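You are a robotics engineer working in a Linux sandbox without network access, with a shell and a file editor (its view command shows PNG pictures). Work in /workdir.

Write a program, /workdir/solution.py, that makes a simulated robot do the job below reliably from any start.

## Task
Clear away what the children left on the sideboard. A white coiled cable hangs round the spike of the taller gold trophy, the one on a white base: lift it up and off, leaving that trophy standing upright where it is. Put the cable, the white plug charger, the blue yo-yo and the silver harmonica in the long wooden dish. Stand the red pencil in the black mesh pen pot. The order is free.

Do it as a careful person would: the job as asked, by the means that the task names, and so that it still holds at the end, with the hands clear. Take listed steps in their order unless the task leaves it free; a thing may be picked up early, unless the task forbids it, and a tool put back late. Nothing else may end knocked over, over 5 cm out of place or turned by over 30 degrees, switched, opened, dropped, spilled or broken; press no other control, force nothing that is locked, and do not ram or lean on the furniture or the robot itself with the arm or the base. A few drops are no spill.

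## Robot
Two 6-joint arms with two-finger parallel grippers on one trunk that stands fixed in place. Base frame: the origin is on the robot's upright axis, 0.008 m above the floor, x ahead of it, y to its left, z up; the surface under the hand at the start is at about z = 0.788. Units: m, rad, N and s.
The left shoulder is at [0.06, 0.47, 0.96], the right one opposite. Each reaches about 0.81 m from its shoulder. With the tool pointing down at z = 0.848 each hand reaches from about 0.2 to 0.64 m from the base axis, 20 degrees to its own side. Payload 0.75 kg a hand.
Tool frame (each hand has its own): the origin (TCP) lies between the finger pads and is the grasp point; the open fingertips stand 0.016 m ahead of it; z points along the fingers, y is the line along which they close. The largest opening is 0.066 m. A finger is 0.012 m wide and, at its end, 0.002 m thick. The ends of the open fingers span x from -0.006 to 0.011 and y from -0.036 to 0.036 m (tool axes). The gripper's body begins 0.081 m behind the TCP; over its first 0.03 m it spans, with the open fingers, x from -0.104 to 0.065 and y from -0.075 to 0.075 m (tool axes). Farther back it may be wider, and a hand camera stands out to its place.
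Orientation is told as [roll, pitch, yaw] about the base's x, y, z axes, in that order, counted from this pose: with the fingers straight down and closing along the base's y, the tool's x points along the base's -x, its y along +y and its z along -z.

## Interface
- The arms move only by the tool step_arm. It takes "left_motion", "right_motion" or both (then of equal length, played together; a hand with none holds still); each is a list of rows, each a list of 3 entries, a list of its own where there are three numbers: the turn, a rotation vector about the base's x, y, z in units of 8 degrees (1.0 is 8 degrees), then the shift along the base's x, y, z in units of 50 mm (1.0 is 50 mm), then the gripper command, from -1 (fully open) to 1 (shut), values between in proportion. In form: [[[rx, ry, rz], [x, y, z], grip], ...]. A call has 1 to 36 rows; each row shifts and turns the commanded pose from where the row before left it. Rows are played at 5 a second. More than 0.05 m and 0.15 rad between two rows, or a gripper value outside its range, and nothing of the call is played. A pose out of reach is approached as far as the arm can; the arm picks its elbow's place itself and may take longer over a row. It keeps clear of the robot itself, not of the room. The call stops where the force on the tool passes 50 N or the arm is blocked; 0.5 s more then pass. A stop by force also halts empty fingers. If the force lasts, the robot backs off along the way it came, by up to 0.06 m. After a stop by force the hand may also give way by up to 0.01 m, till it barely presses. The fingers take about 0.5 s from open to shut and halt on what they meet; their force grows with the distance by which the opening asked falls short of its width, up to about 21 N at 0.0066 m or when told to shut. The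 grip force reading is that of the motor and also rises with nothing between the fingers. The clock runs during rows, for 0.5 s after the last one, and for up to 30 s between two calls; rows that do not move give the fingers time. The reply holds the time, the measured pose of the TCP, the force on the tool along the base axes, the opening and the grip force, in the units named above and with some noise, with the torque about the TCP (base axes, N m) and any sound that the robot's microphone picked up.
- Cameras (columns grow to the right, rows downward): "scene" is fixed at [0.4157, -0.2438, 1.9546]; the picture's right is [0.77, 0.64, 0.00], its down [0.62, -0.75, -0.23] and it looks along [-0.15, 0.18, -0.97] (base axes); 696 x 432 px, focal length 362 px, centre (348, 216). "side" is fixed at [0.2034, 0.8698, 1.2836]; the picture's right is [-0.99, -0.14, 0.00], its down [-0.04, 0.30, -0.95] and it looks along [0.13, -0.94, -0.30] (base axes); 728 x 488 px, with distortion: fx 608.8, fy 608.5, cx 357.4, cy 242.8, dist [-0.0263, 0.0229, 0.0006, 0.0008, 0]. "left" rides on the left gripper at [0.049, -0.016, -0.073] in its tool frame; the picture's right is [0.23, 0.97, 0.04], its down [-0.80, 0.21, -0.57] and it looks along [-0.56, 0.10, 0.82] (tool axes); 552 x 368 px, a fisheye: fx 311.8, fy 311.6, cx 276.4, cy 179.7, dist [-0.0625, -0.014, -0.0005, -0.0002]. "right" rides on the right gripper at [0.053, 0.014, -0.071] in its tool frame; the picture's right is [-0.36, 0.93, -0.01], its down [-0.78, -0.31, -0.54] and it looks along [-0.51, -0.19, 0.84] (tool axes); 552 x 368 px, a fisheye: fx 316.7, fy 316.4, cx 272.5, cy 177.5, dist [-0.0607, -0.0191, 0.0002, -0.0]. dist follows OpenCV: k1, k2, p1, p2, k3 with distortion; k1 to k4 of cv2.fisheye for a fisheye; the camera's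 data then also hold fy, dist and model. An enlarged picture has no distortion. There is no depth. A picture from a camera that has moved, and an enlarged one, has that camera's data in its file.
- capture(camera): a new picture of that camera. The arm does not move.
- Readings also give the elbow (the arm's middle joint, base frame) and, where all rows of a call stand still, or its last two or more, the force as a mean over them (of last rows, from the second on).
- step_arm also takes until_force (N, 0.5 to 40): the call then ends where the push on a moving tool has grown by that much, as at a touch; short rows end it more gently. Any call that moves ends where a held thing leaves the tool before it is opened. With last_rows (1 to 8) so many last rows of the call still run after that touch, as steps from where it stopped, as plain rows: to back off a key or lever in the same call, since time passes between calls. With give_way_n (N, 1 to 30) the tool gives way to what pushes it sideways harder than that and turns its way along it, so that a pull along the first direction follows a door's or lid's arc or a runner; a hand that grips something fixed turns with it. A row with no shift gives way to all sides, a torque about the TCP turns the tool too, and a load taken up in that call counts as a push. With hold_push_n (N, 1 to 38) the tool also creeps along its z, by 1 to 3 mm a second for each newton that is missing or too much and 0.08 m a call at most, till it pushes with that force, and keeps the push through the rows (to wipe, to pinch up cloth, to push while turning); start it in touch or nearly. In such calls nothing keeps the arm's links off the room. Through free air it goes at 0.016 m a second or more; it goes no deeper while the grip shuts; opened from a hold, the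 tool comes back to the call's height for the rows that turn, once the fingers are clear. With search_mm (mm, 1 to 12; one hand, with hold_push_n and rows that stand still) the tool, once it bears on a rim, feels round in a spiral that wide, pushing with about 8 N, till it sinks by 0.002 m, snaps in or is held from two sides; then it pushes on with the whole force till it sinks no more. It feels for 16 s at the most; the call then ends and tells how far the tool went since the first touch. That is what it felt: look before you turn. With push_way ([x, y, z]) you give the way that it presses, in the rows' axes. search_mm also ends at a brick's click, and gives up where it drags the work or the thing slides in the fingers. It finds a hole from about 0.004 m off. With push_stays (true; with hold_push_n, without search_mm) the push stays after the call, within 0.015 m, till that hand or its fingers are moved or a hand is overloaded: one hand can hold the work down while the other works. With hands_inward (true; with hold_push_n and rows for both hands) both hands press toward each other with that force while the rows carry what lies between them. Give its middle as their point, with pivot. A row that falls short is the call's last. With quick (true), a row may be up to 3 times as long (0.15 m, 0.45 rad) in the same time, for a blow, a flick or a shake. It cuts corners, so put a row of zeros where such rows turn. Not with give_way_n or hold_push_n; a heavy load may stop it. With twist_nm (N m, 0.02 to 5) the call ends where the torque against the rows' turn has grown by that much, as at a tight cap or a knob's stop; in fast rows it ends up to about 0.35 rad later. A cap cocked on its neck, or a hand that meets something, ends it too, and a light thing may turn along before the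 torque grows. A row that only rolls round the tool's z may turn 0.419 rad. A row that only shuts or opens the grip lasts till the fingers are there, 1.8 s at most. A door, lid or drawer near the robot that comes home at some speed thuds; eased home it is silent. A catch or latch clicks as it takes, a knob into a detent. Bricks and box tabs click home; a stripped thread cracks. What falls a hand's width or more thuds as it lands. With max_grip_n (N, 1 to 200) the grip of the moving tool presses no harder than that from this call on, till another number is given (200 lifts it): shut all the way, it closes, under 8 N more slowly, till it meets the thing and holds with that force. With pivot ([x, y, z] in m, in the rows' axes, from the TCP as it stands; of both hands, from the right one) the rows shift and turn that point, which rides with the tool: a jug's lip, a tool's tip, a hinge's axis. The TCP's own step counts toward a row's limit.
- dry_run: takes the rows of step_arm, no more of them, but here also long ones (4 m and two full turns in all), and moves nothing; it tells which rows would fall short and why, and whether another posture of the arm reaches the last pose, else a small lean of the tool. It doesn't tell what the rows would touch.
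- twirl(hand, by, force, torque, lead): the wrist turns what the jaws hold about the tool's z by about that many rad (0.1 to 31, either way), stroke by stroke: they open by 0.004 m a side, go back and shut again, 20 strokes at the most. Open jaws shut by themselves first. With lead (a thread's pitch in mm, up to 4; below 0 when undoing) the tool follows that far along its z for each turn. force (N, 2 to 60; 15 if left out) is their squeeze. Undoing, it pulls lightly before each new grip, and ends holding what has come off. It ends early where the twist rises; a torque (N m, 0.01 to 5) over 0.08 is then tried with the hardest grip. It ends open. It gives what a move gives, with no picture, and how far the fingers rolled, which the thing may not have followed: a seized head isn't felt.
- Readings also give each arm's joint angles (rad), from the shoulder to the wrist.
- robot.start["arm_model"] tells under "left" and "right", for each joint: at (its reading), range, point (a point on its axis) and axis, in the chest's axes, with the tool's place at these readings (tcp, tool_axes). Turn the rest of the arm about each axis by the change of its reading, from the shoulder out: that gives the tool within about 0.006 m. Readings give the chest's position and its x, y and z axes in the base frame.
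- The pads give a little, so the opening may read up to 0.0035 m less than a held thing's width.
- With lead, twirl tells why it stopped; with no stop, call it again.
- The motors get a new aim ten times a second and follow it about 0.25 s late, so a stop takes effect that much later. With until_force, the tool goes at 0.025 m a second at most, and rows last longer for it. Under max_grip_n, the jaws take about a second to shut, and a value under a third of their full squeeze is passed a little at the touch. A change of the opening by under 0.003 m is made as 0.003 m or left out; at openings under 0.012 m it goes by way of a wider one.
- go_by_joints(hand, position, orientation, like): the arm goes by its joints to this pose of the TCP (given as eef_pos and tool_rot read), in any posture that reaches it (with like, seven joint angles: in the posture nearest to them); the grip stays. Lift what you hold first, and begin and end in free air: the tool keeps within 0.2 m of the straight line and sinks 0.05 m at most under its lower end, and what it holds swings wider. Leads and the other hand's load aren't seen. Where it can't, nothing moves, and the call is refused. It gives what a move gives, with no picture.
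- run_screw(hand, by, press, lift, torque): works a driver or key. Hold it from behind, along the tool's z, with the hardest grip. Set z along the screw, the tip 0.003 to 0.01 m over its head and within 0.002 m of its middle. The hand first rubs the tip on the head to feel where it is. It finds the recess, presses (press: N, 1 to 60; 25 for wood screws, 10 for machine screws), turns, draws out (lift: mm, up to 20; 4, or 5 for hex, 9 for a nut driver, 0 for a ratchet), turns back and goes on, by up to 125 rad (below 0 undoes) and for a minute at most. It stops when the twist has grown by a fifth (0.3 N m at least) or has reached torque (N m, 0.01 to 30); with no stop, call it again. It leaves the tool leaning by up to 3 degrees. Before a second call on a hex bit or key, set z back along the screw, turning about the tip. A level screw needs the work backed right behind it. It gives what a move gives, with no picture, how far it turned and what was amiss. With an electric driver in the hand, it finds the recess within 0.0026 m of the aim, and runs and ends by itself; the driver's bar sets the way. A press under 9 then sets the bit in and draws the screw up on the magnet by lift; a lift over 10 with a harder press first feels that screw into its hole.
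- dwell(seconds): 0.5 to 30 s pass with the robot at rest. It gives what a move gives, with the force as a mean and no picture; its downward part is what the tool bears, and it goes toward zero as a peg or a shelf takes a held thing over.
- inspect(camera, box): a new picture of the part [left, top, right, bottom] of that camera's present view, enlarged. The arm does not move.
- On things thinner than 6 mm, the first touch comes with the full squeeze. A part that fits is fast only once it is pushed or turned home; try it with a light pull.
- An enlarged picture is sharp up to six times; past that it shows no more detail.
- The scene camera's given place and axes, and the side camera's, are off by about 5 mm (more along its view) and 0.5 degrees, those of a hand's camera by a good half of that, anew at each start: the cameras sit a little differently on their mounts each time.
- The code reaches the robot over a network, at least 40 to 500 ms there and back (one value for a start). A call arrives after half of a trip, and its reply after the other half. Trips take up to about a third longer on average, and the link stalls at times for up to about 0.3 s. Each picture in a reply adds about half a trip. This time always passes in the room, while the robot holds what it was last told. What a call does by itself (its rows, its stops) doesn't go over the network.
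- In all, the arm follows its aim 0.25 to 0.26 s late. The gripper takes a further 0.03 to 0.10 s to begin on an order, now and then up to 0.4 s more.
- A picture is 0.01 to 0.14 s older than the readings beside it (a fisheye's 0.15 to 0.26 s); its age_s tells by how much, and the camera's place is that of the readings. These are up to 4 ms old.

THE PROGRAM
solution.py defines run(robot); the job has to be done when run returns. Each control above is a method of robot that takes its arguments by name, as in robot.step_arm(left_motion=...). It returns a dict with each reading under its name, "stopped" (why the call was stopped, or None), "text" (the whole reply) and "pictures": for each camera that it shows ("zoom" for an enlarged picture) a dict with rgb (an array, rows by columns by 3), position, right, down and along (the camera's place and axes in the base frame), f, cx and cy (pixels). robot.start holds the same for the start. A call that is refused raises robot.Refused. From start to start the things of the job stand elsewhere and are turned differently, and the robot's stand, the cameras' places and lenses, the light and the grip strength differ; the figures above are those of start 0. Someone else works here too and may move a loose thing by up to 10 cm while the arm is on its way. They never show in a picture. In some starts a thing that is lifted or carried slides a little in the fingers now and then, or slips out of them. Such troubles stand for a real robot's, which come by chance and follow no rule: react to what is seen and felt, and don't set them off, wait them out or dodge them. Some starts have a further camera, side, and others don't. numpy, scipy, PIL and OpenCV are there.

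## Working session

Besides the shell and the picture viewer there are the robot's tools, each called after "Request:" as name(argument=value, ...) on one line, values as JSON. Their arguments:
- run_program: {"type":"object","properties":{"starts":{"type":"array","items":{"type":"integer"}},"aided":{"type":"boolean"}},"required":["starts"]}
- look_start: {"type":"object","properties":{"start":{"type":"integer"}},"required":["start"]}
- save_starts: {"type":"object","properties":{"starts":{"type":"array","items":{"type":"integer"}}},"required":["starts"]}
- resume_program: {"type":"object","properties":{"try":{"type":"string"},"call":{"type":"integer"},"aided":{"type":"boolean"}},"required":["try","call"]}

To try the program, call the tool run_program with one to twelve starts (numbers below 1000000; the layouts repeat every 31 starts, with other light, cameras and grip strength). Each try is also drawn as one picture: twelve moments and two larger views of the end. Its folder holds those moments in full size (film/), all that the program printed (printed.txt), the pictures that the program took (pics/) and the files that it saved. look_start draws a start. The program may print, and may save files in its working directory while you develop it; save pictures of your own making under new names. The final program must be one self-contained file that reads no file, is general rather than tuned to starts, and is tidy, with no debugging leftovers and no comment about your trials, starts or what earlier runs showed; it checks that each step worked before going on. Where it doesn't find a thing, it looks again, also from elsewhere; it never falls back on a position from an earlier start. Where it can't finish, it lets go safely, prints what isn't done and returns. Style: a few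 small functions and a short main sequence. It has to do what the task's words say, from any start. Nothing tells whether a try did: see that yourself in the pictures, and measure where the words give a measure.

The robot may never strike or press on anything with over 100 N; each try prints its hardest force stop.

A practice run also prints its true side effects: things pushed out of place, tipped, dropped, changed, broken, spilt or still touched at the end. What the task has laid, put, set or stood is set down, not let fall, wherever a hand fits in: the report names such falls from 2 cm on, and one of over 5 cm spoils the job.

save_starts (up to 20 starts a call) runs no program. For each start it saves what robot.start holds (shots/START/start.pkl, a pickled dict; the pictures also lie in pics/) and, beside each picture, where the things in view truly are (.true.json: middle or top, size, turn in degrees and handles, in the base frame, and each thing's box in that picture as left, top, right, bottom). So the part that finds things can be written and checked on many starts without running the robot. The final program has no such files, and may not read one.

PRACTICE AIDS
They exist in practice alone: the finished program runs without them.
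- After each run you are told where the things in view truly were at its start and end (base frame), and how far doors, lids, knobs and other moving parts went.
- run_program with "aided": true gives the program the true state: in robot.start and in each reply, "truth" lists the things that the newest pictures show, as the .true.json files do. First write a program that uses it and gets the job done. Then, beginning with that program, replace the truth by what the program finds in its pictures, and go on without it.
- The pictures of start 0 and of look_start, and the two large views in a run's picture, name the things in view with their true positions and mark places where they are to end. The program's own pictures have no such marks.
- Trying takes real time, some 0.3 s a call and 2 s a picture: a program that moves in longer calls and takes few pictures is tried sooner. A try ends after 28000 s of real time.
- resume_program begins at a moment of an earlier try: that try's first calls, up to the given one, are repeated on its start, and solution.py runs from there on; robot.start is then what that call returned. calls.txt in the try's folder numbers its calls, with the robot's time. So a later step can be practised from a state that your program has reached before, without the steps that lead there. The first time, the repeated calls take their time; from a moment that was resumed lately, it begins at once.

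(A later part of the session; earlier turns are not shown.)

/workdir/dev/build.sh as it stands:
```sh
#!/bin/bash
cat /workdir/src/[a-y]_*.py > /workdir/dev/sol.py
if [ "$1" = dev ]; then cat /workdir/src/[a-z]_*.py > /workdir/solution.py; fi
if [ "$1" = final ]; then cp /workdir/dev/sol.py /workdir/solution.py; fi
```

```bash
cd /workdir; cat src/f_calib.py src/g_plan.py
```

```text
# ---------------------------------------------------------------- Looking with the hands; calibration

ARM_DOUBT = np.r_[np.radians([0.4, 0.4, 0.4, 3, 3, 3]), [0.02] * 3, [2.5 * MM] * 3, np.radians([0.25] * 3)]
ROOM_DOUBT = np.r_[5 * MM, 5 * MM, 8 * MM, np.radians([0.4] * 3), 8 * MM]
TIP_CORNERS = np.array([[10, 33, 15.5], [10, -33, 15.5]]) * MM


def viewpoints(room, arm, targets, count, nearest, farthest, margin):
    """Joints from which the hand camera sees as many of the targets as it can, each from another side."""
    tries = 20000
    axes = turn("zyz", *RANDOM.uniform([-np.pi, 1.5, -np.pi], [np.pi, np.pi, np.pi], (tries, 3)).T)
    aims = targets[RANDOM.integers(len(targets), size=(2, tries))].mean(axis=0)
    sight = unit(RANDOM.normal([-0.25, 0, 1], [0.1, 0.15, 0], (tries, 3)))
    sight *= RANDOM.uniform(nearest, farthest, (tries, 1))
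    joints = arm.joints_for(aims - (axes @ (arm.mount[0] + sight)[..., None])[..., 0], axes)
    from_above = (axes[:, 2] * unit(sight)).sum(axis=1) < -0.6
    joints = joints[from_above & (strain(joints, 0.05) == 0) & (abs(joints[:, 3]) < 1.5)][:1500]
    joints = joints[arm.gaps(room, joints, WIDEST).min(axis=1) > margin + 0.01]
    eyes, cameras = arm.camera(joints)
    rays = targets - eyes[:, None]
    pixels = np.moveaxis(lens(arm.picture, rays @ cameras), -1, 0)[::-1]
    seen = ndimage.map_coordinates(ndimage.binary_dilation(arm.blind_spots(WIDEST), iterations=35, border_value=1),
                                   pixels, order=0, cval=1) == 0
    if "trophy" in room.things:
        on_the_way = eyes[:, None] + np.linspace(0, 0.75, 16)[:, None, None, None] * rays
        seen &= room.things["trophy"].distance(on_the_way).min(axis=0) > 0.02
    worth = np.sqrt((seen * np.minimum(farthest / length(rays), 1) ** 2).sum(axis=1))
    joints, eyes, worth = joints[worth > 0], eyes[worth > 0], worth[worth > 0]
    marks, novelty, chosen = np.hstack([joints[:, 3:] * [1, 1, 0.4], 6 * eyes]), np.full(len(joints), 1.5), []
    for _ in range(min(count, len(joints))):
        chosen.append(np.argmax(worth * novelty))
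        novelty = np.minimum(novelty, length(marks - marks[chosen[-1]]))
    return sorted(joints[chosen], key=lambda each: each[5] + each[3])


def look_at(room, arm, targets, count, nearest=0.18, farthest=0.3, margin=0.02):
    """Views of the targets from several sides."""
    return [arm.look(room) for joints in viewpoints(room, arm, targets, count, nearest, farthest, margin)
            if travel(room, arm, joints, margin=margin)]


def fingertip_pixels(arm, views):
    """Where the hand camera sees the corners of the open fingertips: they are dark in every view."""
    pictures = [arm.picture] + [view.picture for view in views]
    brightest = np.percentile([picture["rgb"].max(axis=2) for picture in pictures], 80, axis=0)
    found = []
    for corner in TIP_CORNERS:
        tip, root = lens(arm.picture, (corner * [[1, 1, 1], [0.3, 1.15, 0]] - arm.mount[0]) @ arm.mount[1])
        patch = cv2.resize(cv2.getRectSubPix(np.float32(brightest), (61, 61), tuple(tip)), None, fx=3, fy=3)
        labels, _ = ndimage.label(patch <= np.percentile(patch, [2, 70]) @ [0.6, 0.4])
        finger = np.argwhere(labels == np.bincount(labels[labels > 0]).argmax())[:, ::-1]
        found.append(tip + (finger[np.argmax(finger @ (tip - root))] - 91) / 3)
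    return np.array(found)


def landmarks(thing):
    """Points on a thing that any view of it pins down."""
    ends = {"pencil": [-0.05, 0.05], "harmonica": [-0.03, 0.03]}.get(thing.name, [0.0])
    return placed(vectors(ends, 0, thing.shape.points[0, 2]), thing.origin, thing.axes)


def sightings(room, views, names, doubt):
    """For each landmark in each view: the view, its name, its height and its direction from the camera."""
    found = []
    for view in views:
        eye, axes = view.locate()
        for name in names:
            thing = room.things[name]
            if view.look_up(view.hidden, thing.origin[None])[0] and doubt < 0.01:
                continue
            if doubt > 0.01:
                thing = find(name, view, room.table, length(AREA[..., :2] - thing.origin[:2]) < doubt)
            else:
                thing = fit(thing, [view], shift=doubt, scale=0.01)
            rim = thing and silhouette(thing.shape, thing.pose[None], view)[0]
            if thing and thing.score > SEEN and view.look_up(view.hidden, rim).mean() < 0.4:
                marks = sorted(landmarks(thing), key=room.things[name].axes[:, 0].dot)
                found += [(view, (name, i), mark[2] - room.table, (mark - eye) @ axes) for i, mark in enumerate(marks)]
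    return found


def adjust(room, arms, seen, tips):
    """Find the errors of arms and cameras that make all sightings agree. Returns the middle miss."""
    keys = sorted({key for _, key, _, _ in seen})
    places = np.array([landmarks(room.things[name])[i, :2] for name, i in keys])
    home = solve(np.array([0.24, 0, 0.2]), turn("y", np.pi))  # the readings are truest in this posture

    def misses(values):
        room.errors, arms[0].errors, arms[1].errors, shifts = np.split(values, [7, 22, 37])
        spots = dict(zip(keys, places + shifts.reshape(-1, 2)))
        cameras = {view: view.locate() for view in {view for view, *_ in seen}}
        result = [room.errors / ROOM_DOUBT]
        for arm, pixels in zip(arms, tips):
            eye, axes = arm.camera(home)
            result += [arm.errors / ARM_DOUBT, (arm.tool(home)[0] - arm.shoulder - chain(home)[0]) / (2.5 * MM),
                       (lens(arm.picture, (placed(TIP_CORNERS, *arm.tool(home)) - eye) @ axes) - pixels).ravel() / 1.2]
        rays = np.array([(np.r_[spots[key], room.table + height] - cameras[view][0]) @ cameras[view][1]
                         for view, key, height, _ in seen])
        off = (rays - length(rays)[:, None] * unit(np.array([ray for *_, ray in seen]))) / MM
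        return np.concatenate(result + [(off / (1 + (length(off)[:, None] / softness) ** 2) ** 0.35).ravel()])

    values = np.r_[room.errors, arms[0].errors, arms[1].errors, np.zeros(places.size)]
    for softness in (10, 1.5):
        values = least_squares(misses, values, x_scale=0.01, max_nfev=15).x
    return np.median(length(misses(values)[-3 * len(seen):].reshape(-1, 3))) * MM


def calibrate(room, arms):
    """Look at the small things with both hands to learn where hands and cameras truly are. True if all views agree."""
    room.survey()
    names = [name for name in JOBS if name != "cable" and name in room.things]
    if not names:
        return False
    scene, targets = room.view.uncovered(), np.vstack([landmarks(room.things[name]) for name in names])
    views, tips = [], []
    for arm in arms:
        views.append(look_at(room, arm, targets, 6, margin=0.04))
        tips.append(fingertip_pixels(arm, views[-1]))
        travel(room, arm, arm.parked, margin=0.04)
        park(room, arm)
    for doubt in (0.08, 5 * MM, 2 * MM):
        left, right = (sightings(room, own, names, doubt) for own in views)
        if min(len(left), len(right)) < 8:
            return False
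        miss = adjust(room, arms, left + right + sightings(room, [scene], names, 2 * MM), tips)
        for name in names:
            room.things[name].pose[2] = room.table
        room.things = {name: fit(room.things[name], [scene], shift=8 * MM, tries=1000) for name in names}
    room.survey()
    return miss < 2.5 * MM


# ---------------------------------------------------------------- Planning a move

# A move is chosen as a row of numbers, each within plus or minus its limit. Its price is the cost of going that far.
LIMITS, PRICES = np.array([
    (7, 0), (1, 1), (1.05, 1), (0.3, 1.5), (1, 1),  # the grip: heading, where along, lean, cant, height
    (0.4, 0.5), (0.4, 0.5), (0.5, 0.3), (0.05, 1), (0.05, 1),  # the lift: three turns, shifts along x and y
    (1, 0), (1, 0), (1, 0), (0.25, 1), (0.25, 1), (7, 0),  # the new place: two coordinates, extra height, three turns
]).T
GRIP, LIFT, PUT = slice(0, 5), slice(5, 10), slice(10, 16)
HEADING, ALONG, LEAN, CANT, EXTRA_HEIGHT, YAW = 0, 1, 2, 3, 12, 15
HOVER, GRIPPED, FREED, LIFTED, ABOVE, SET_DOWN, WITHDRAWN = range(7)
FLOORS = {"table": 0.0, "dish": 0.009, "pen pot": 0.002}
SLOTS = {"cable": -0.01, "yo-yo": 0.08, "charger": -0.09, "harmonica": -0.01}  # places along the dish
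THIN = {"pencil": (-1.5 * MM, 0.85, 0.4), "cable": (1.5 * MM, 0.75, 0.6)}  # the tips' height; shares of lean and cant
SPARE = 0.014  # by how much the jaws open wider than the thing
WORKABLE = 24  # the highest cost of a move that is made at once


def jaws(thing, spare, heading):
    """The opening that leaves this much to spare round a thing. Only the charger may be taken from any side."""
    _, half_length, half_width, corner, *_ = thing.shape.blocks[0]
    askew = 2 * (corner + (half_length - corner) * abs(np.sin(heading)) + (half_width - corner) * abs(np.cos(heading)))
    return np.minimum(np.where(thing.name == "charger", askew, thing.shape.width) * thing.scale + spare, WIDEST)


def hold_on(thing, heading, along, lean, cant, height):
    """The TCP's place and axes for a grip, in the thing's own axes."""
    _, half_length, half_width, *_, top, _ = thing.shape.blocks[0] * thing.scale
    lowest, leaning, canting = THIN.get(thing.name, (4 * MM, 1, 1))
    if thing.name == "charger":  # by its ends it is taken above the pins
        lowest = np.where(abs(np.sin(heading)) > 0.8, thing.shape.blocks[1][5] * thing.scale + MM, lowest)
        along = along * excess(1 - 3 * abs(np.sin(heading)))
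    elif thing.shape.attitudes is OBLONG:
        heading = np.pi * np.round(heading / np.pi)
    if thing.name == "cable":
        contact = turn("z", heading)[:, :, 1] * np.copysign(0.03 * thing.scale, along)[:, None] + UP * top / 2
    else:
        contact = vectors(along * excess(half_length, half_width + 0.3 * excess(half_length, 0.03)), 0,
                          top / 2 + 0.25 * abs(height) * excess(top, 0.008 + excess(lowest, 4 * MM)))
    axes = turn("zxy", heading, cant * canting, np.pi - lean * leaning)
    ahead = axes[:, :, 2]
    corner = abs(axes[:, 2, 0]) * 5.5 * MM + abs(axes[:, 2, 1]) * jaws(thing, 0.008, heading) / 2
    depth = (top / 2 - lowest - corner)[:, None]  # how far below the contact the tips may go
    tips = contact + ahead * np.clip(depth / -ahead[:, 2:], 0, 0.018) + UP * excess(-depth)
    if thing.name == "cable":  # leaning fingers pinch the top of the coil, short of the tips
        tips += 7 * MM * ahead * [1, 1, 0]
    return tips - axes @ FINGERTIPS, axes


def lifted(room, thing, tilt_x, tilt_y, spin, x, y):
    """Two poses of the thing on its way up. The hanging cable is centred on the spike and raised past its tip."""
    if not room.hangs(thing):
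        return [(thing.origin + vectors(x, y, z), turn("xyz", *share * np.array([tilt_x, tilt_y, spin])) @ thing.axes)
                for z, share in ((0.016, 0.15), (0.06, 0.7))]
    trophy = room.things["trophy"]
    over_tip = SPIKE_HEIGHT * trophy.scale + 0.022 + 0.035 * np.hypot(tilt_x, tilt_y)
    return [(trophy.origin + UP * (CUP_HEIGHT * trophy.scale + 0.025), turn("xyz", *thing.pose[3:6] * [0.6, 0.6, 1])),
            (trophy.origin + UP * over_tip[:, None], turn("xyz", tilt_x, tilt_y, thing.pose[5] + spin))]


def laid(room, thing, goal, along, u, v, extra, tilt_x, tilt_y, yaw):
    """The thing's origin and axes when it is let go. In the pen pot the end that is held is up."""
    axes = turn("xyzy", tilt_x, tilt_y, yaw, np.copysign(np.pi / 2 * (goal == "pen pot"), -along))
    if goal == "table":
        y = 0.35 * v
        spot = vectors(room.edge[0] + room.edge[1] * y + 0.19 + 0.14 * u, y, room.table)
    else:
        reach = (0.11, 0.04) if goal == "dish" else (0.005, 0.005)
        spot = placed(vectors(u * reach[0], v * reach[1], 0), room.things[goal].origin, room.things[goal].axes)
    bottom = (axes[:, 2] @ np.vstack([*thing.hulls()]).T).min(axis=1)
    return spot + UP * (FLOORS[goal] + 3 * MM + 0.035 * excess(extra) - bottom)[:, None], axes


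def waypoints(room, thing, goal, choices):
    """For each choice, the TCP's places and axes from HOVER to WITHDRAWN, and the thing's corners in tool axes."""
    hold, hold_axes = hold_on(thing, *choices[:, GRIP].T)
    before, after = (thing.origin, thing.axes), laid(room, thing, goal, choices[:, ALONG], *choices[:, PUT].T)
    above = after[0] + UP * {"table": 0.04, "dish": 0.06, "pen pot": 0.115}[goal], after[1]
    poses = [before, before, *lifted(room, thing, *choices[:, LIFT].T), above, after, after]
    places = np.stack([origin + (axes @ hold[:, :, None])[:, :, 0] for origin, axes in poses], axis=1)
    tools = np.stack([axes @ hold_axes for _, axes in poses], axis=1)
    places[:, [HOVER, WITHDRAWN]] += 0.06 * unit(0.5 * UP - tools[..., 2][:, [HOVER, WITHDRAWN]])
    return places, tools, (np.vstack([*thing.hulls()]) - hold[:, None]) @ hold_axes


def grip_cost(thing, choices):
    """The cost of grips that tend to fail."""
    sine = np.sin(choices[:, HEADING])
    if thing.name == "cable":  # where the plugs leave the coil, a finger would land on their leads
        return 15 * excess(-sine * np.sign(choices[:, ALONG]), 0.6)
    if thing.name == "charger":  # held near its corners, or canted on its ends, it is squeezed out
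        askew = np.interp(abs(sine), [0.1, 0.45, 0.6, 0.9, 0.985, 1], [0, 3, 40, 40, 5, 4])
        return askew + 220 * (sine * choices[:, CANT]) ** 2
    return 0


def dish_cost(room, thing, corners):
    """The cost of places in the dish for being off the thing's slot, crosswise or near the rim."""
    dish = room.things["dish"]
    slot = dish.origin + dish.axes[:, 0] * np.sign(dish.axes[1, 0]) * dish.scale * SLOTS[thing.name]
    if thing.name == "harmonica" and room.is_done("cable"):  # the floor is full, so it goes on top of the coil
        slot = room.things["cable"].origin
    off_slot = length(((corners.min(axis=1) + corners.max(axis=1)) / 2 - slot)[:, :2])
    across = np.ptp(corners @ dish.axes[:, 1], axis=1)
    return 80 * off_slot + 300 * excess(across, 0.09) + 20 * excess(room.in_dish(corners).max(axis=1), 0.75)


def table_cost(room, thing, corners, yaw):
    """The cost of places on the sideboard for being near its edge, or unhandy for the right arm."""
    way = (corners.mean(axis=1) - SHOULDERS["right"])[:, :2]
    crosswise = np.sin(yaw - np.arctan2(way[:, 1], way[:, 0])) ** 2 * (thing.shape.attitudes is OBLONG)
    return 300 * excess(0.04 - room.depth(corners).min(axis=1)) + 25 * excess(length(way), 0.45) + 2 * crosswise


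def awkwardness(room, arm, thing, goal, choices, first):
    """The cost of moves, from the given waypoint on, for being out of reach, for a poor grip and for a poor place."""
    places, tools, corners = waypoints(room, thing, goal, choices)
    joints = arm.joints_for(places, tools)
    jumps = excess(abs(np.diff(joints, axis=1)), 0.9).sum(axis=2) * (np.arange(WITHDRAWN) != LIFTED)
    used = abs(choices / LIMITS) * (np.arange(len(LIMITS)) >= (0 if first == HOVER else PUT.start))
    cost = 1000 * np.hstack([strain(joints, 0.03)[:, first:], jumps[:, first:], excess(used, 1)]).sum(axis=1)
    cost += used ** 2 @ PRICES + grip_cost(thing, choices) * (first == HOVER)
    cost += (1 + tools[:, [HOVER, ABOVE], 2] @ arm.mount[1][:, 2]).sum(axis=1)  # the camera should look down
    cost += (excess(0.85 - joints[:, [GRIPPED, SET_DOWN], 2]) ** 2).sum(axis=1) / 0.09  # a straight arm is unsteady
    cost += (6 if thing.name == "harmonica" else 20) * excess(choices[:, EXTRA_HEIGHT])
    cost += 0.1 * abs(joints[:, ABOVE] - joints[:, LIFTED])[:, 3:].sum(axis=1)
    lying = placed(corners, places[:, SET_DOWN], tools[:, SET_DOWN])
    if goal == "dish":
        cost += dish_cost(room, thing, lying)
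    if goal == "table":
        cost += table_cost(room, thing, lying, choices[:, YAW])
    return cost


def tightness(room, arm, thing, goal, choices, first):
    """The cost of moves, from the given waypoint on, for coming close to things."""
    places, tools, corners = waypoints(room, thing, goal, choices)
    stops = np.array([0, 0.5, 0.8, 1, 2, 2.4, 2.7, 3, 4, 4.4, 4.7, 5, 5.3, 6])  # at and between the waypoints
    spares = np.select([stops == HOVER, (stops > GRIPPED) & (stops < SET_DOWN)], [WIDEST, 0], SPARE)
    joints = excess(1 - abs(stops[:, None] - np.arange(7))) @ arm.joints_for(places, tools)
    gaps = arm.gaps(room, joints, jaws(thing, spares, choices[:, [HEADING]]), thing.name)
    fingers, body = gaps[..., :2 * len(FINGER)].min(axis=-1), gaps[..., 2 * len(FINGER):].min(axis=-1)
    carrying = joints[:, (stops >= FREED) & (stops <= SET_DOWN)]
    load = room.distance(placed(corners[:, None], *arm.tool(carrying)), thing.name).min(axis=2)
    rising, sinking = (half.min(axis=1) for half in np.hsplit(load, 2))
    cost = 10 * excess(1 - sinking / MM) + 2 * np.exp(-excess(sinking) / (3 * MM))
    if first == HOVER and not room.hangs(thing):
        cost += 3 * excess(1 - rising / 0.012)
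    if goal == "table":
        cost += 12 * excess(1 - load[:, -1] / 0.04) ** 2
    for part in [stops >= ABOVE] + [stops <= LIFTED] * (first == HOVER):
        for gap, least in ((fingers[:, part].min(axis=1) / MM, 1.5), (body[:, part].min(axis=1) / MM, 6)):
            cost += 3 * excess(least - gap) + 2 * np.exp(-excess(gap, least) / (2 * least))
    return cost


@dataclass
class Move:
    """How an arm is to take a thing and put it in or on the goal."""
    arm: Arm
    thing: Thing
    goal: str
    choice: np.ndarray
    cost: float

    def poses(self, room):
        places, tools, _ = waypoints(room, self.thing, self.goal, self.choice[None])
        return list(zip(places[0], tools[0]))

    def load(self, room):
        return self.thing.name, waypoints(room, self.thing, self.goal, self.choice[None])[2][0]

    def result(self, room):
        """The thing as it will lie."""
        if self.goal == "pen pot":
            return Thing("pencil", STANDING_PENCIL, room.things["pen pot"].pose)
        (x, y, _), = laid(room, self.thing, self.goal, *self.choice[np.r_[ALONG, PUT], None])[0]
        pose = np.array([x, y, room.table + FLOORS[self.goal], 0, 0, self.choice[YAW], self.thing.scale])
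        return replace(self.thing, pose=pose)


def plan(room, arm, thing, goal, held=None):
    """The best move that can be found. If the thing is already held by a move, its grip is kept."""
    def cost(choices):
        return sum(part(room, arm, thing, goal, choices, first) for part in (awkwardness, tightness))

    first = ABOVE if held else HOVER
    spread = np.array([0.5, 0.4, 0.3, 0.1, 0.4, 0.15, 0.15, 0.15, 0.012, 0.012, 0.25, 0.25, 0.2, 0.08, 0.08, 0.5])
    seeds = RANDOM.uniform(-1, 1, (24000, len(LIMITS))) * np.minimum(LIMITS, 6.3 * spread)
    if held:
        seeds[:, :PUT.start], spread[:PUT.start] = held.choice[:PUT.start], 0
    awkward = excess(awkwardness(room, arm, thing, goal, seeds, first), 12)
    seeds, rounds = seeds[np.argsort(awkward)[:500]], 35 if awkward.min() < 500 else 1
    for _ in range(3):
        choice, least = search(cost, seeds, spread, rounds, 20, 160, 0.15)
        if not 9 < least < 100:  # good enough, or hopeless
            break
        seeds = np.vstack([choice, RANDOM.permutation(seeds)[::2]])
    return Move(arm, thing, goal, choice, least)


def best_move(room, arms, thing, held=None, limit=WORKABLE):
    """A move that takes a thing to its goal or else to where the right arm can go on. None if there is none."""
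    def cheapest(goal):
        return min((plan(room, arm, thing, goal, held) for arm in arms), key=lambda move: move.cost)

    # The grip that takes the cable off the trophy is too flat for the dish, so it is laid aside and gripped anew.
    moves = [] if room.hangs(thing) else [cheapest(JOBS[thing.name])]
    detour = 6 if thing.origin[1] > 0 else 18
    if not moves or moves[0].cost > detour + 4:
        moves.append(cheapest("table"))
    return min((move for move in moves if move.cost < limit),
               key=lambda move: move.cost + detour * (move.goal == "table"), default=None)
```

```bash
cd /workdir; cat src/h_main.py src/z_dev.py
```

```text
# ---------------------------------------------------------------- Doing the job

def study_trophy(room, arm):
    """Look at the trophy from several sides, to learn how high and how askew the coil hangs. True if it is seen."""
    cable, trophy = room.things["cable"], room.things["trophy"]
    close = look_at(room, arm, cable.origin + MM * loop(WHITE, 40, 40, 15, count=6)[:, :3], 3, 0.15, 0.26)
    views = [room.view.uncovered(), *close]
    cable.pose[3:5] = 0  # from above alone, a tilt can't be told from its opposite
    cable = fit(cable, views, shift=4 * MM, lift=7 * MM, tilt=0.4, tries=9000)
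    room.things["cable"] = aim_plugs(cable, views, either_way_up=False)
    trophy.pose[6] = np.clip((cable.origin[2] - room.table) / CUP_HEIGHT, 0.94, 1.06)  # the coil rests on the cup
    room.things["trophy"] = fit(trophy, views, shift=8 * MM, yaw=0.6, scale=0, tries=2000)
    return any(contrast(cable.shape, cable.pose[None], view, 2.2 * MM)[0] > SEEN - 0.1 for view in close)


def look_for(room, arms, name):
    """Search with the hand cameras, above all where tall things hide the sideboard from the scene camera."""
    points = room.table_points()[::40]
    points = points[abs(points[:, 1]) < 0.45]
    hidden = points[room.view.look_up(room.view.hidden, points) > 0]
    for arm in arms:
        targets = np.vstack([RANDOM.permutation(part)[:20] for part in (points, hidden)])
        views = look_at(room, arm, targets, 3, 0.22, 0.35)
        park(room, arm)
        for view in views:
            found = find(name, view, room.table, room.on_table(0.005))
            if found and sum(fit(found, [other]).score > SEEN for other in views) > 1:
                room.things[name] = room.settled(fit(found, views), views)
                return


def holds(arm, thing):
    return 0.3 * thing.shape.width < arm.width < WIDEST - MM


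def is_in_place(room, move):
    """Look at the thing from close by and correct its place. False if it isn't where it was expected."""
    if room.hangs(move.thing):
        return room.still_there("trophy", move.arm)
    seen = fit(move.thing, [move.arm.look(room)], scale=0.005)
    if seen.score < SEEN - 0.07 or length(seen.origin - move.thing.origin) > 0.014:
        room.missed(move.thing)
        return False
    move.thing = seen
    return True


def pick_up(room, move):
    """Grip the thing and lift it. True if the hand then holds it."""
    arm = move.arm
    arm.grip(WIDEST)
    if not travel(room, arm, arm.joints_for(*move.poses(room)[HOVER])) or not is_in_place(room, move):
        return False
    poses, opening = move.poses(room), jaws(move.thing, SPARE, move.choice[HEADING])
    arm.grip(opening)
    if arm.slide(*poses[GRIPPED], stages=4, touching=True):
        arm.grip(0)
        if holds(arm, move.thing):
            arm.slide(*poses[FREED])
            arm.slide(*poses[LIFTED], stages=3 if room.hangs(move.thing) else 1)
            return holds(arm, move.thing)
    arm.grip(opening)
    arm.slide(*poses[HOVER])
    return False


def hangs_straight(room, move):
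    """Whether the held pencil sits in the fingers as it was gripped. If it has swivelled, the move is corrected."""
    view, swivels = room.scene_view(False, move.arm), np.linspace(-0.9, 0.9, 37)
    grips, axes = hold_on(move.thing, *(move.choice[GRIP] + np.outer(swivels, np.arange(GRIP.stop) == LEAN)).T)
    shaft = vectors(np.linspace(-0.063, 0.063, 22), 0, 3.5 * MM)
    shafts = placed((shaft - grips[:, None]) @ axes, *move.arm.tool(move.arm.joints))
    red = np.argwhere(view.tints[RED][::2, ::2] > 0.75)[:, ::-1] * 2
    gaps = np.minimum(length(view.pixels(shafts)[:, :, None] - red), 25)
    unexplained = gaps.min(axis=1).sum(axis=1) / max((gaps.min(axis=(0, 1)) < 25).sum(), 30)
    unseen = (gaps.min(axis=2, initial=25) * (1 - view.look_up(view.hidden, shafts))).mean(axis=1)
    swivel = swivels[np.argmin(unexplained + unseen + 3 * abs(swivels))]
    if abs(swivel) > 0.12:
        move.choice[LEAN] += swivel
    return abs(swivel) <= 0.12


def let_go(arm, place, axes):
    arm.grip(arm.width + SPARE)
    arm.slide(place, axes)


def leave(room, move):
    """Lower the held thing onto whatever is below it, and let go."""
    (place, axes), (name, corners) = move.arm.tool(move.arm.joints), move.load(room)
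    places = place - np.arange(0, 0.5, 2 * MM)[:, None] * UP
    corners = placed(corners, places, axes)
    free = np.minimum(room.distance(corners, name), corners[..., 2] - room.table).min(axis=1) > 3 * MM
    move.arm.slide(places[free.argmin()], axes, stages=6, touching=True)
    let_go(move.arm, place, axes)


def set_down(room, move):
    """Carry the held thing to its place, lower it and let go. If the place is no longer good, choose anew."""
    arm = move.arm
    for attempt in range(5):
        poses = move.poses(room)
        arrived = travel(room, arm, arm.joints_for(*poses[ABOVE]), move.load(room))
        ready = arrived and (move.goal == "table" or room.still_there(move.goal, arm))
        if ready and (move.goal != "pen pot" or hangs_straight(room, move)):
            arm.slide(*poses[SET_DOWN], stages=4, touching=True)
            if holds(arm, move.thing) and length(arm.place - poses[SET_DOWN][0]) < 0.015:
                let_go(arm, *poses[WITHDRAWN])
                room.things[move.thing.name] = move.result(room)
                return True
            arm.slide(*poses[ABOVE])
        if not holds(arm, move.thing):
            return False
        move = attempt < 2 and best_move(room, [arm], move.thing, move) or plan(room, arm, move.thing, "table", move)
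        if move.cost > WORKABLE:
            break
    leave(room, move)
    return False


def next_move(room, arms, name, setbacks):
    """Find the thing and its goal, from elsewhere if need be, and plan a move: a tighter one after setbacks."""
    for needed in (name, JOBS[name]):
        if needed not in room.things:
            look_for(room, arms, needed)
        if needed not in room.things:
            return None
    if room.hangs(room.things[name]) and not study_trophy(room, arms[0]):
        room.missed(room.things[name])
        return None
    return best_move(room, arms, room.things[name], limit=WORKABLE + 3 * setbacks)


def carry_out(room, arms, move):
    """Make the move, with the other arm out of the way. True if the thing was set down."""
    for arm in arms:
        if arm is not move.arm:
            park(room, arm)
    done = pick_up(room, move) and set_down(room, move)
    if done and move.thing.name == "cable":
        room.may_hang = False
    return done


def clear_away(room, arms):
    """Move one thing at a time and see where it lies afterwards. A thing that gives trouble waits for the others."""
    setbacks = dict.fromkeys(JOBS, 0.0)
    while waiting := [name for name in JOBS if not room.is_done(name) and setbacks[name] < 8]:
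        name = min(waiting, key=lambda each: setbacks[each] // 3)
        move = next_move(room, arms, name, setbacks[name])
        setbacks[name] += 0.3 if move and carry_out(room, arms, move) else 1
        for arm in arms:
            park(room, arm)
        room.survey()


def run(robot):
    room, arms = Room(robot), [Arm(robot, "left"), Arm(robot, "right")]
    for arm in arms:
        arm.fold()
    if any(calibrate(room, arms) for _ in range(3)):
        clear_away(room, arms)
    for name, goal in JOBS.items():
        if not room.is_done(name):
            print(f"Not done: the {name} is not in the {goal}.")


# ================================================================ DEV ONLY
import pickle as _pickle, time as _time, traceback as _tb
np.set_printoptions(precision=1, suppress=True, linewidth=200)
_N={'dish':'carved wooden dish','pen pot':'pen pot','cable':'coiled cable','trophy':'trophy','yo-yo':'yo-yo','pencil':'coloured pencil','harmonica':'harmonica','charger':'plug charger'}
_TRUTH={}; _NOTES=[]; _STATE={'n':0,'t':0}
def _see(r):
    for o in r.get('truth') or []:
        _TRUTH['small trophy' if o['name']=='trophy' and o['size'][2]<.25 else o['name']]=o
def note(*a):
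    _NOTES.append('[%d %.1f] '%(_STATE['n'],_STATE['t'])+' '.join(str(x) for x in a))
class _Logged:
    def __init__(s,robot):
        s._r=robot; s.start=robot.start; s.Refused=robot.Refused; s.log=[('start',{},s._pack(robot.start))]; _see(robot.start)
    def _pack(s,r):
        r=dict(r)
        if r.get('pictures'):
            r['pictures']={k:dict(p,rgb=cv2.imencode('.png',p['rgb'],[cv2.IMWRITE_PNG_COMPRESSION,1])[1]) for k,p in r['pictures'].items()}
        return r
    def __getattr__(s,name):
        def call(**kw):
            r=getattr(s._r,name)(**kw); s.log.append((name,kw,s._pack(r))); _see(r)
            _STATE['n']+=1; _STATE['t']=r.get('t',_STATE['t'])
            if r.get('stopped') or 'reach' in r['text']: note('STOP',r.get('stopped'),[l for l in r['text'].split('\n') if 'reach' in l])
            return r
        return call
def report(room,arms):
    if not _TRUTH: return
    line='table %.1f'%((room.table-_TRUTH['carved wooden dish']['foot_top_z'][0])*1e3)
    for n,t in room.things.items():
        if _N[n] in _TRUTH:
            c=t.origin+t.axes[:,0]*{'pencil':.008,'charger':.007}.get(n,0)
            line+=' |%s %.2f %.0f %.0f'%(n[:3],t.score,*(c[:2]-_TRUTH[_N[n]]['centre'][:2])*1e3)
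    print(line)
    for a in arms: print(a.side,np.degrees(a.errors[:6]),a.errors[6:12]*1e3,np.degrees(a.errors[12:]))
def _trace(name,show):
    f=globals().get(name)
    if f is None: return
    def g(*a,**k):
        t0=_time.process_time(); r=f(*a,**k); note(name,show(r,*a,**k),'cpu %.1f'%(_time.process_time()-t0)); return r
    globals()[name]=g
_trace('route',lambda r,room,arm,*a,**k:(arm.side,None if r is None else len(r)))
_trace('adjust',lambda r,room,arms,seen,t:(len(seen),round(r*1e3,2)))
_trace('plan',lambda m,*a,**k:'%s %s %s %.1f'%(m.arm.side,m.thing.name,m.goal,m.cost))
for _n in('pick_up','set_down','look_for','study_trophy','calibrate','hangs_straight'): _trace(_n,lambda r,*a,**k:r)
_SNAP=[]; _ARMS=[]
def _th(t): return (t.name,-1 if t.shape is STANDING_PENCIL else SHAPES[t.name].index(t.shape),t.pose.copy(),t.score)
def _snap(tag,room,**k):
    _SNAP.append(dict(tag=tag,n=_STATE['n'],errors=room.errors.copy(),edge=room.edge.copy(),things=[_th(t) for t in room.things.values()],arms=[a.errors.copy() for a in _ARMS],flags=(room.may_hang,0),clutter=np.packbits(room.clutter<0),**k))
def _method(cls,name,after):
    f=getattr(cls,name)
    def g(s,*a,**k):
        r=f(s,*a,**k); after(r,s,*a,**k); return r
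    setattr(cls,name,g)
def _state(room):
    line=''
    for n in SHAPES:
        t=room.things.get(n)
        if t is None: line+=' |%s NONE'%n; continue
        line+=' |%s%s %.2f'%(n[:4],'*' if n in JOBS and room.is_done(n) else '',t.score)
        if _N[n] in _TRUTH: line+=' %.0f %.0f'%tuple(((t.origin+t.axes[:,0]*{'pencil':.008,'charger':.007}.get(n,0))[:2]-_TRUTH[_N[n]]['centre'][:2])*1e3)
    return line
_method(Arm,'__init__',lambda r,s,*a:_ARMS.append(s))
_method(Room,'survey',lambda r,s:(note('SURVEY',_state(s)),_snap('survey',s)))
_method(Room,'still_there',lambda r,s,n,a:(note('still_there',n,r),_snap('still',s)))
_method(Room,'missed',lambda r,s,t:note('MISSED',t.name))
_method(Arm,'slide',lambda r,s,p,R,**k:note('  slide',r,(s.place-p)*1e3,np.array(s.reply[s.side+'_wrist_force']),'w %.1f'%(s.width*1e3)))
_method(Arm,'grip',lambda r,s,o:note('  grip %.1f -> %.1f'%(o*1e3,s.width*1e3)))
_co=carry_out; _SUM=[]
def carry_out(room,arms,move):
    t=move.thing; note('MOVE',move.arm.side,t.name,move.goal,'%.1f'%move.cost,np.round(move.choice,2).tolist())
    _snap('move',room,move=(move.arm.side,_th(t),move.goal,move.choice.copy(),move.cost))
    r=_co(room,arms,move); note('END',r,'hover fix',(move.thing.origin-t.origin)*1e3,'%.2f'%move.thing.score); _snap('end',room,seen=_th(move.thing))
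    _SUM.append('%s:%s>%s%s'%(move.arm.side[0],t.name[:3],move.goal[:3],'' if r else ' FAIL')); return r
_pu=pick_up
def pick_up(room,move):
    r=_pu(room,move)
    if r and room.hangs(move.thing):
        move.arm.look(room); c=_TRUTH.get('coiled cable'); t=_TRUTH.get('trophy')
        if c and t: note('LIFTED centre over tip',(np.array(c['centre'])-[*t['centre'][:2],t['foot_top_z'][1]])*1e3)
    return r
_nm=next_move; _CNT=[0]
def next_move(room,arms,name,k):
    _CNT[0]+=1
    if _CNT[0]>13: raise Exception('dev cap')
    m=_nm(room,arms,name,k)
    if not m: _SUM.append('NOPLAN:'+name[:3]); _snap('noplan',room,name=name)
    return m
_run=run
def run(robot):
    rb=_Logged(robot)
    try: _run(rb)
    except Exception: print(_tb.format_exc()[-500:])
    print(' '.join(_SUM)); _pickle.dump(_SNAP,open('snap.pkl','wb')); _pickle.dump(rb.log,open('log.pkl','wb')); open('notes.txt','w').write('\n'.join(_NOTES)+'\n')
```

```bash
cd /workdir; dev/build.sh dev; python3 -c "import ast;ast.parse(open('solution.py').read())"; df -h /workdir | tail -1; du -sh runs; ls runs | tail -15
```

```text
/dev/vda        252G  5.8G   76G   8% /
4.0G	runs
012_start49
012_start59
012_start65
013_start35
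013_start38
013_start52
013_start57
013_start68
013_start70
013_start71
013_start79
013_start80
013_start90
013_start93
013_start96
```

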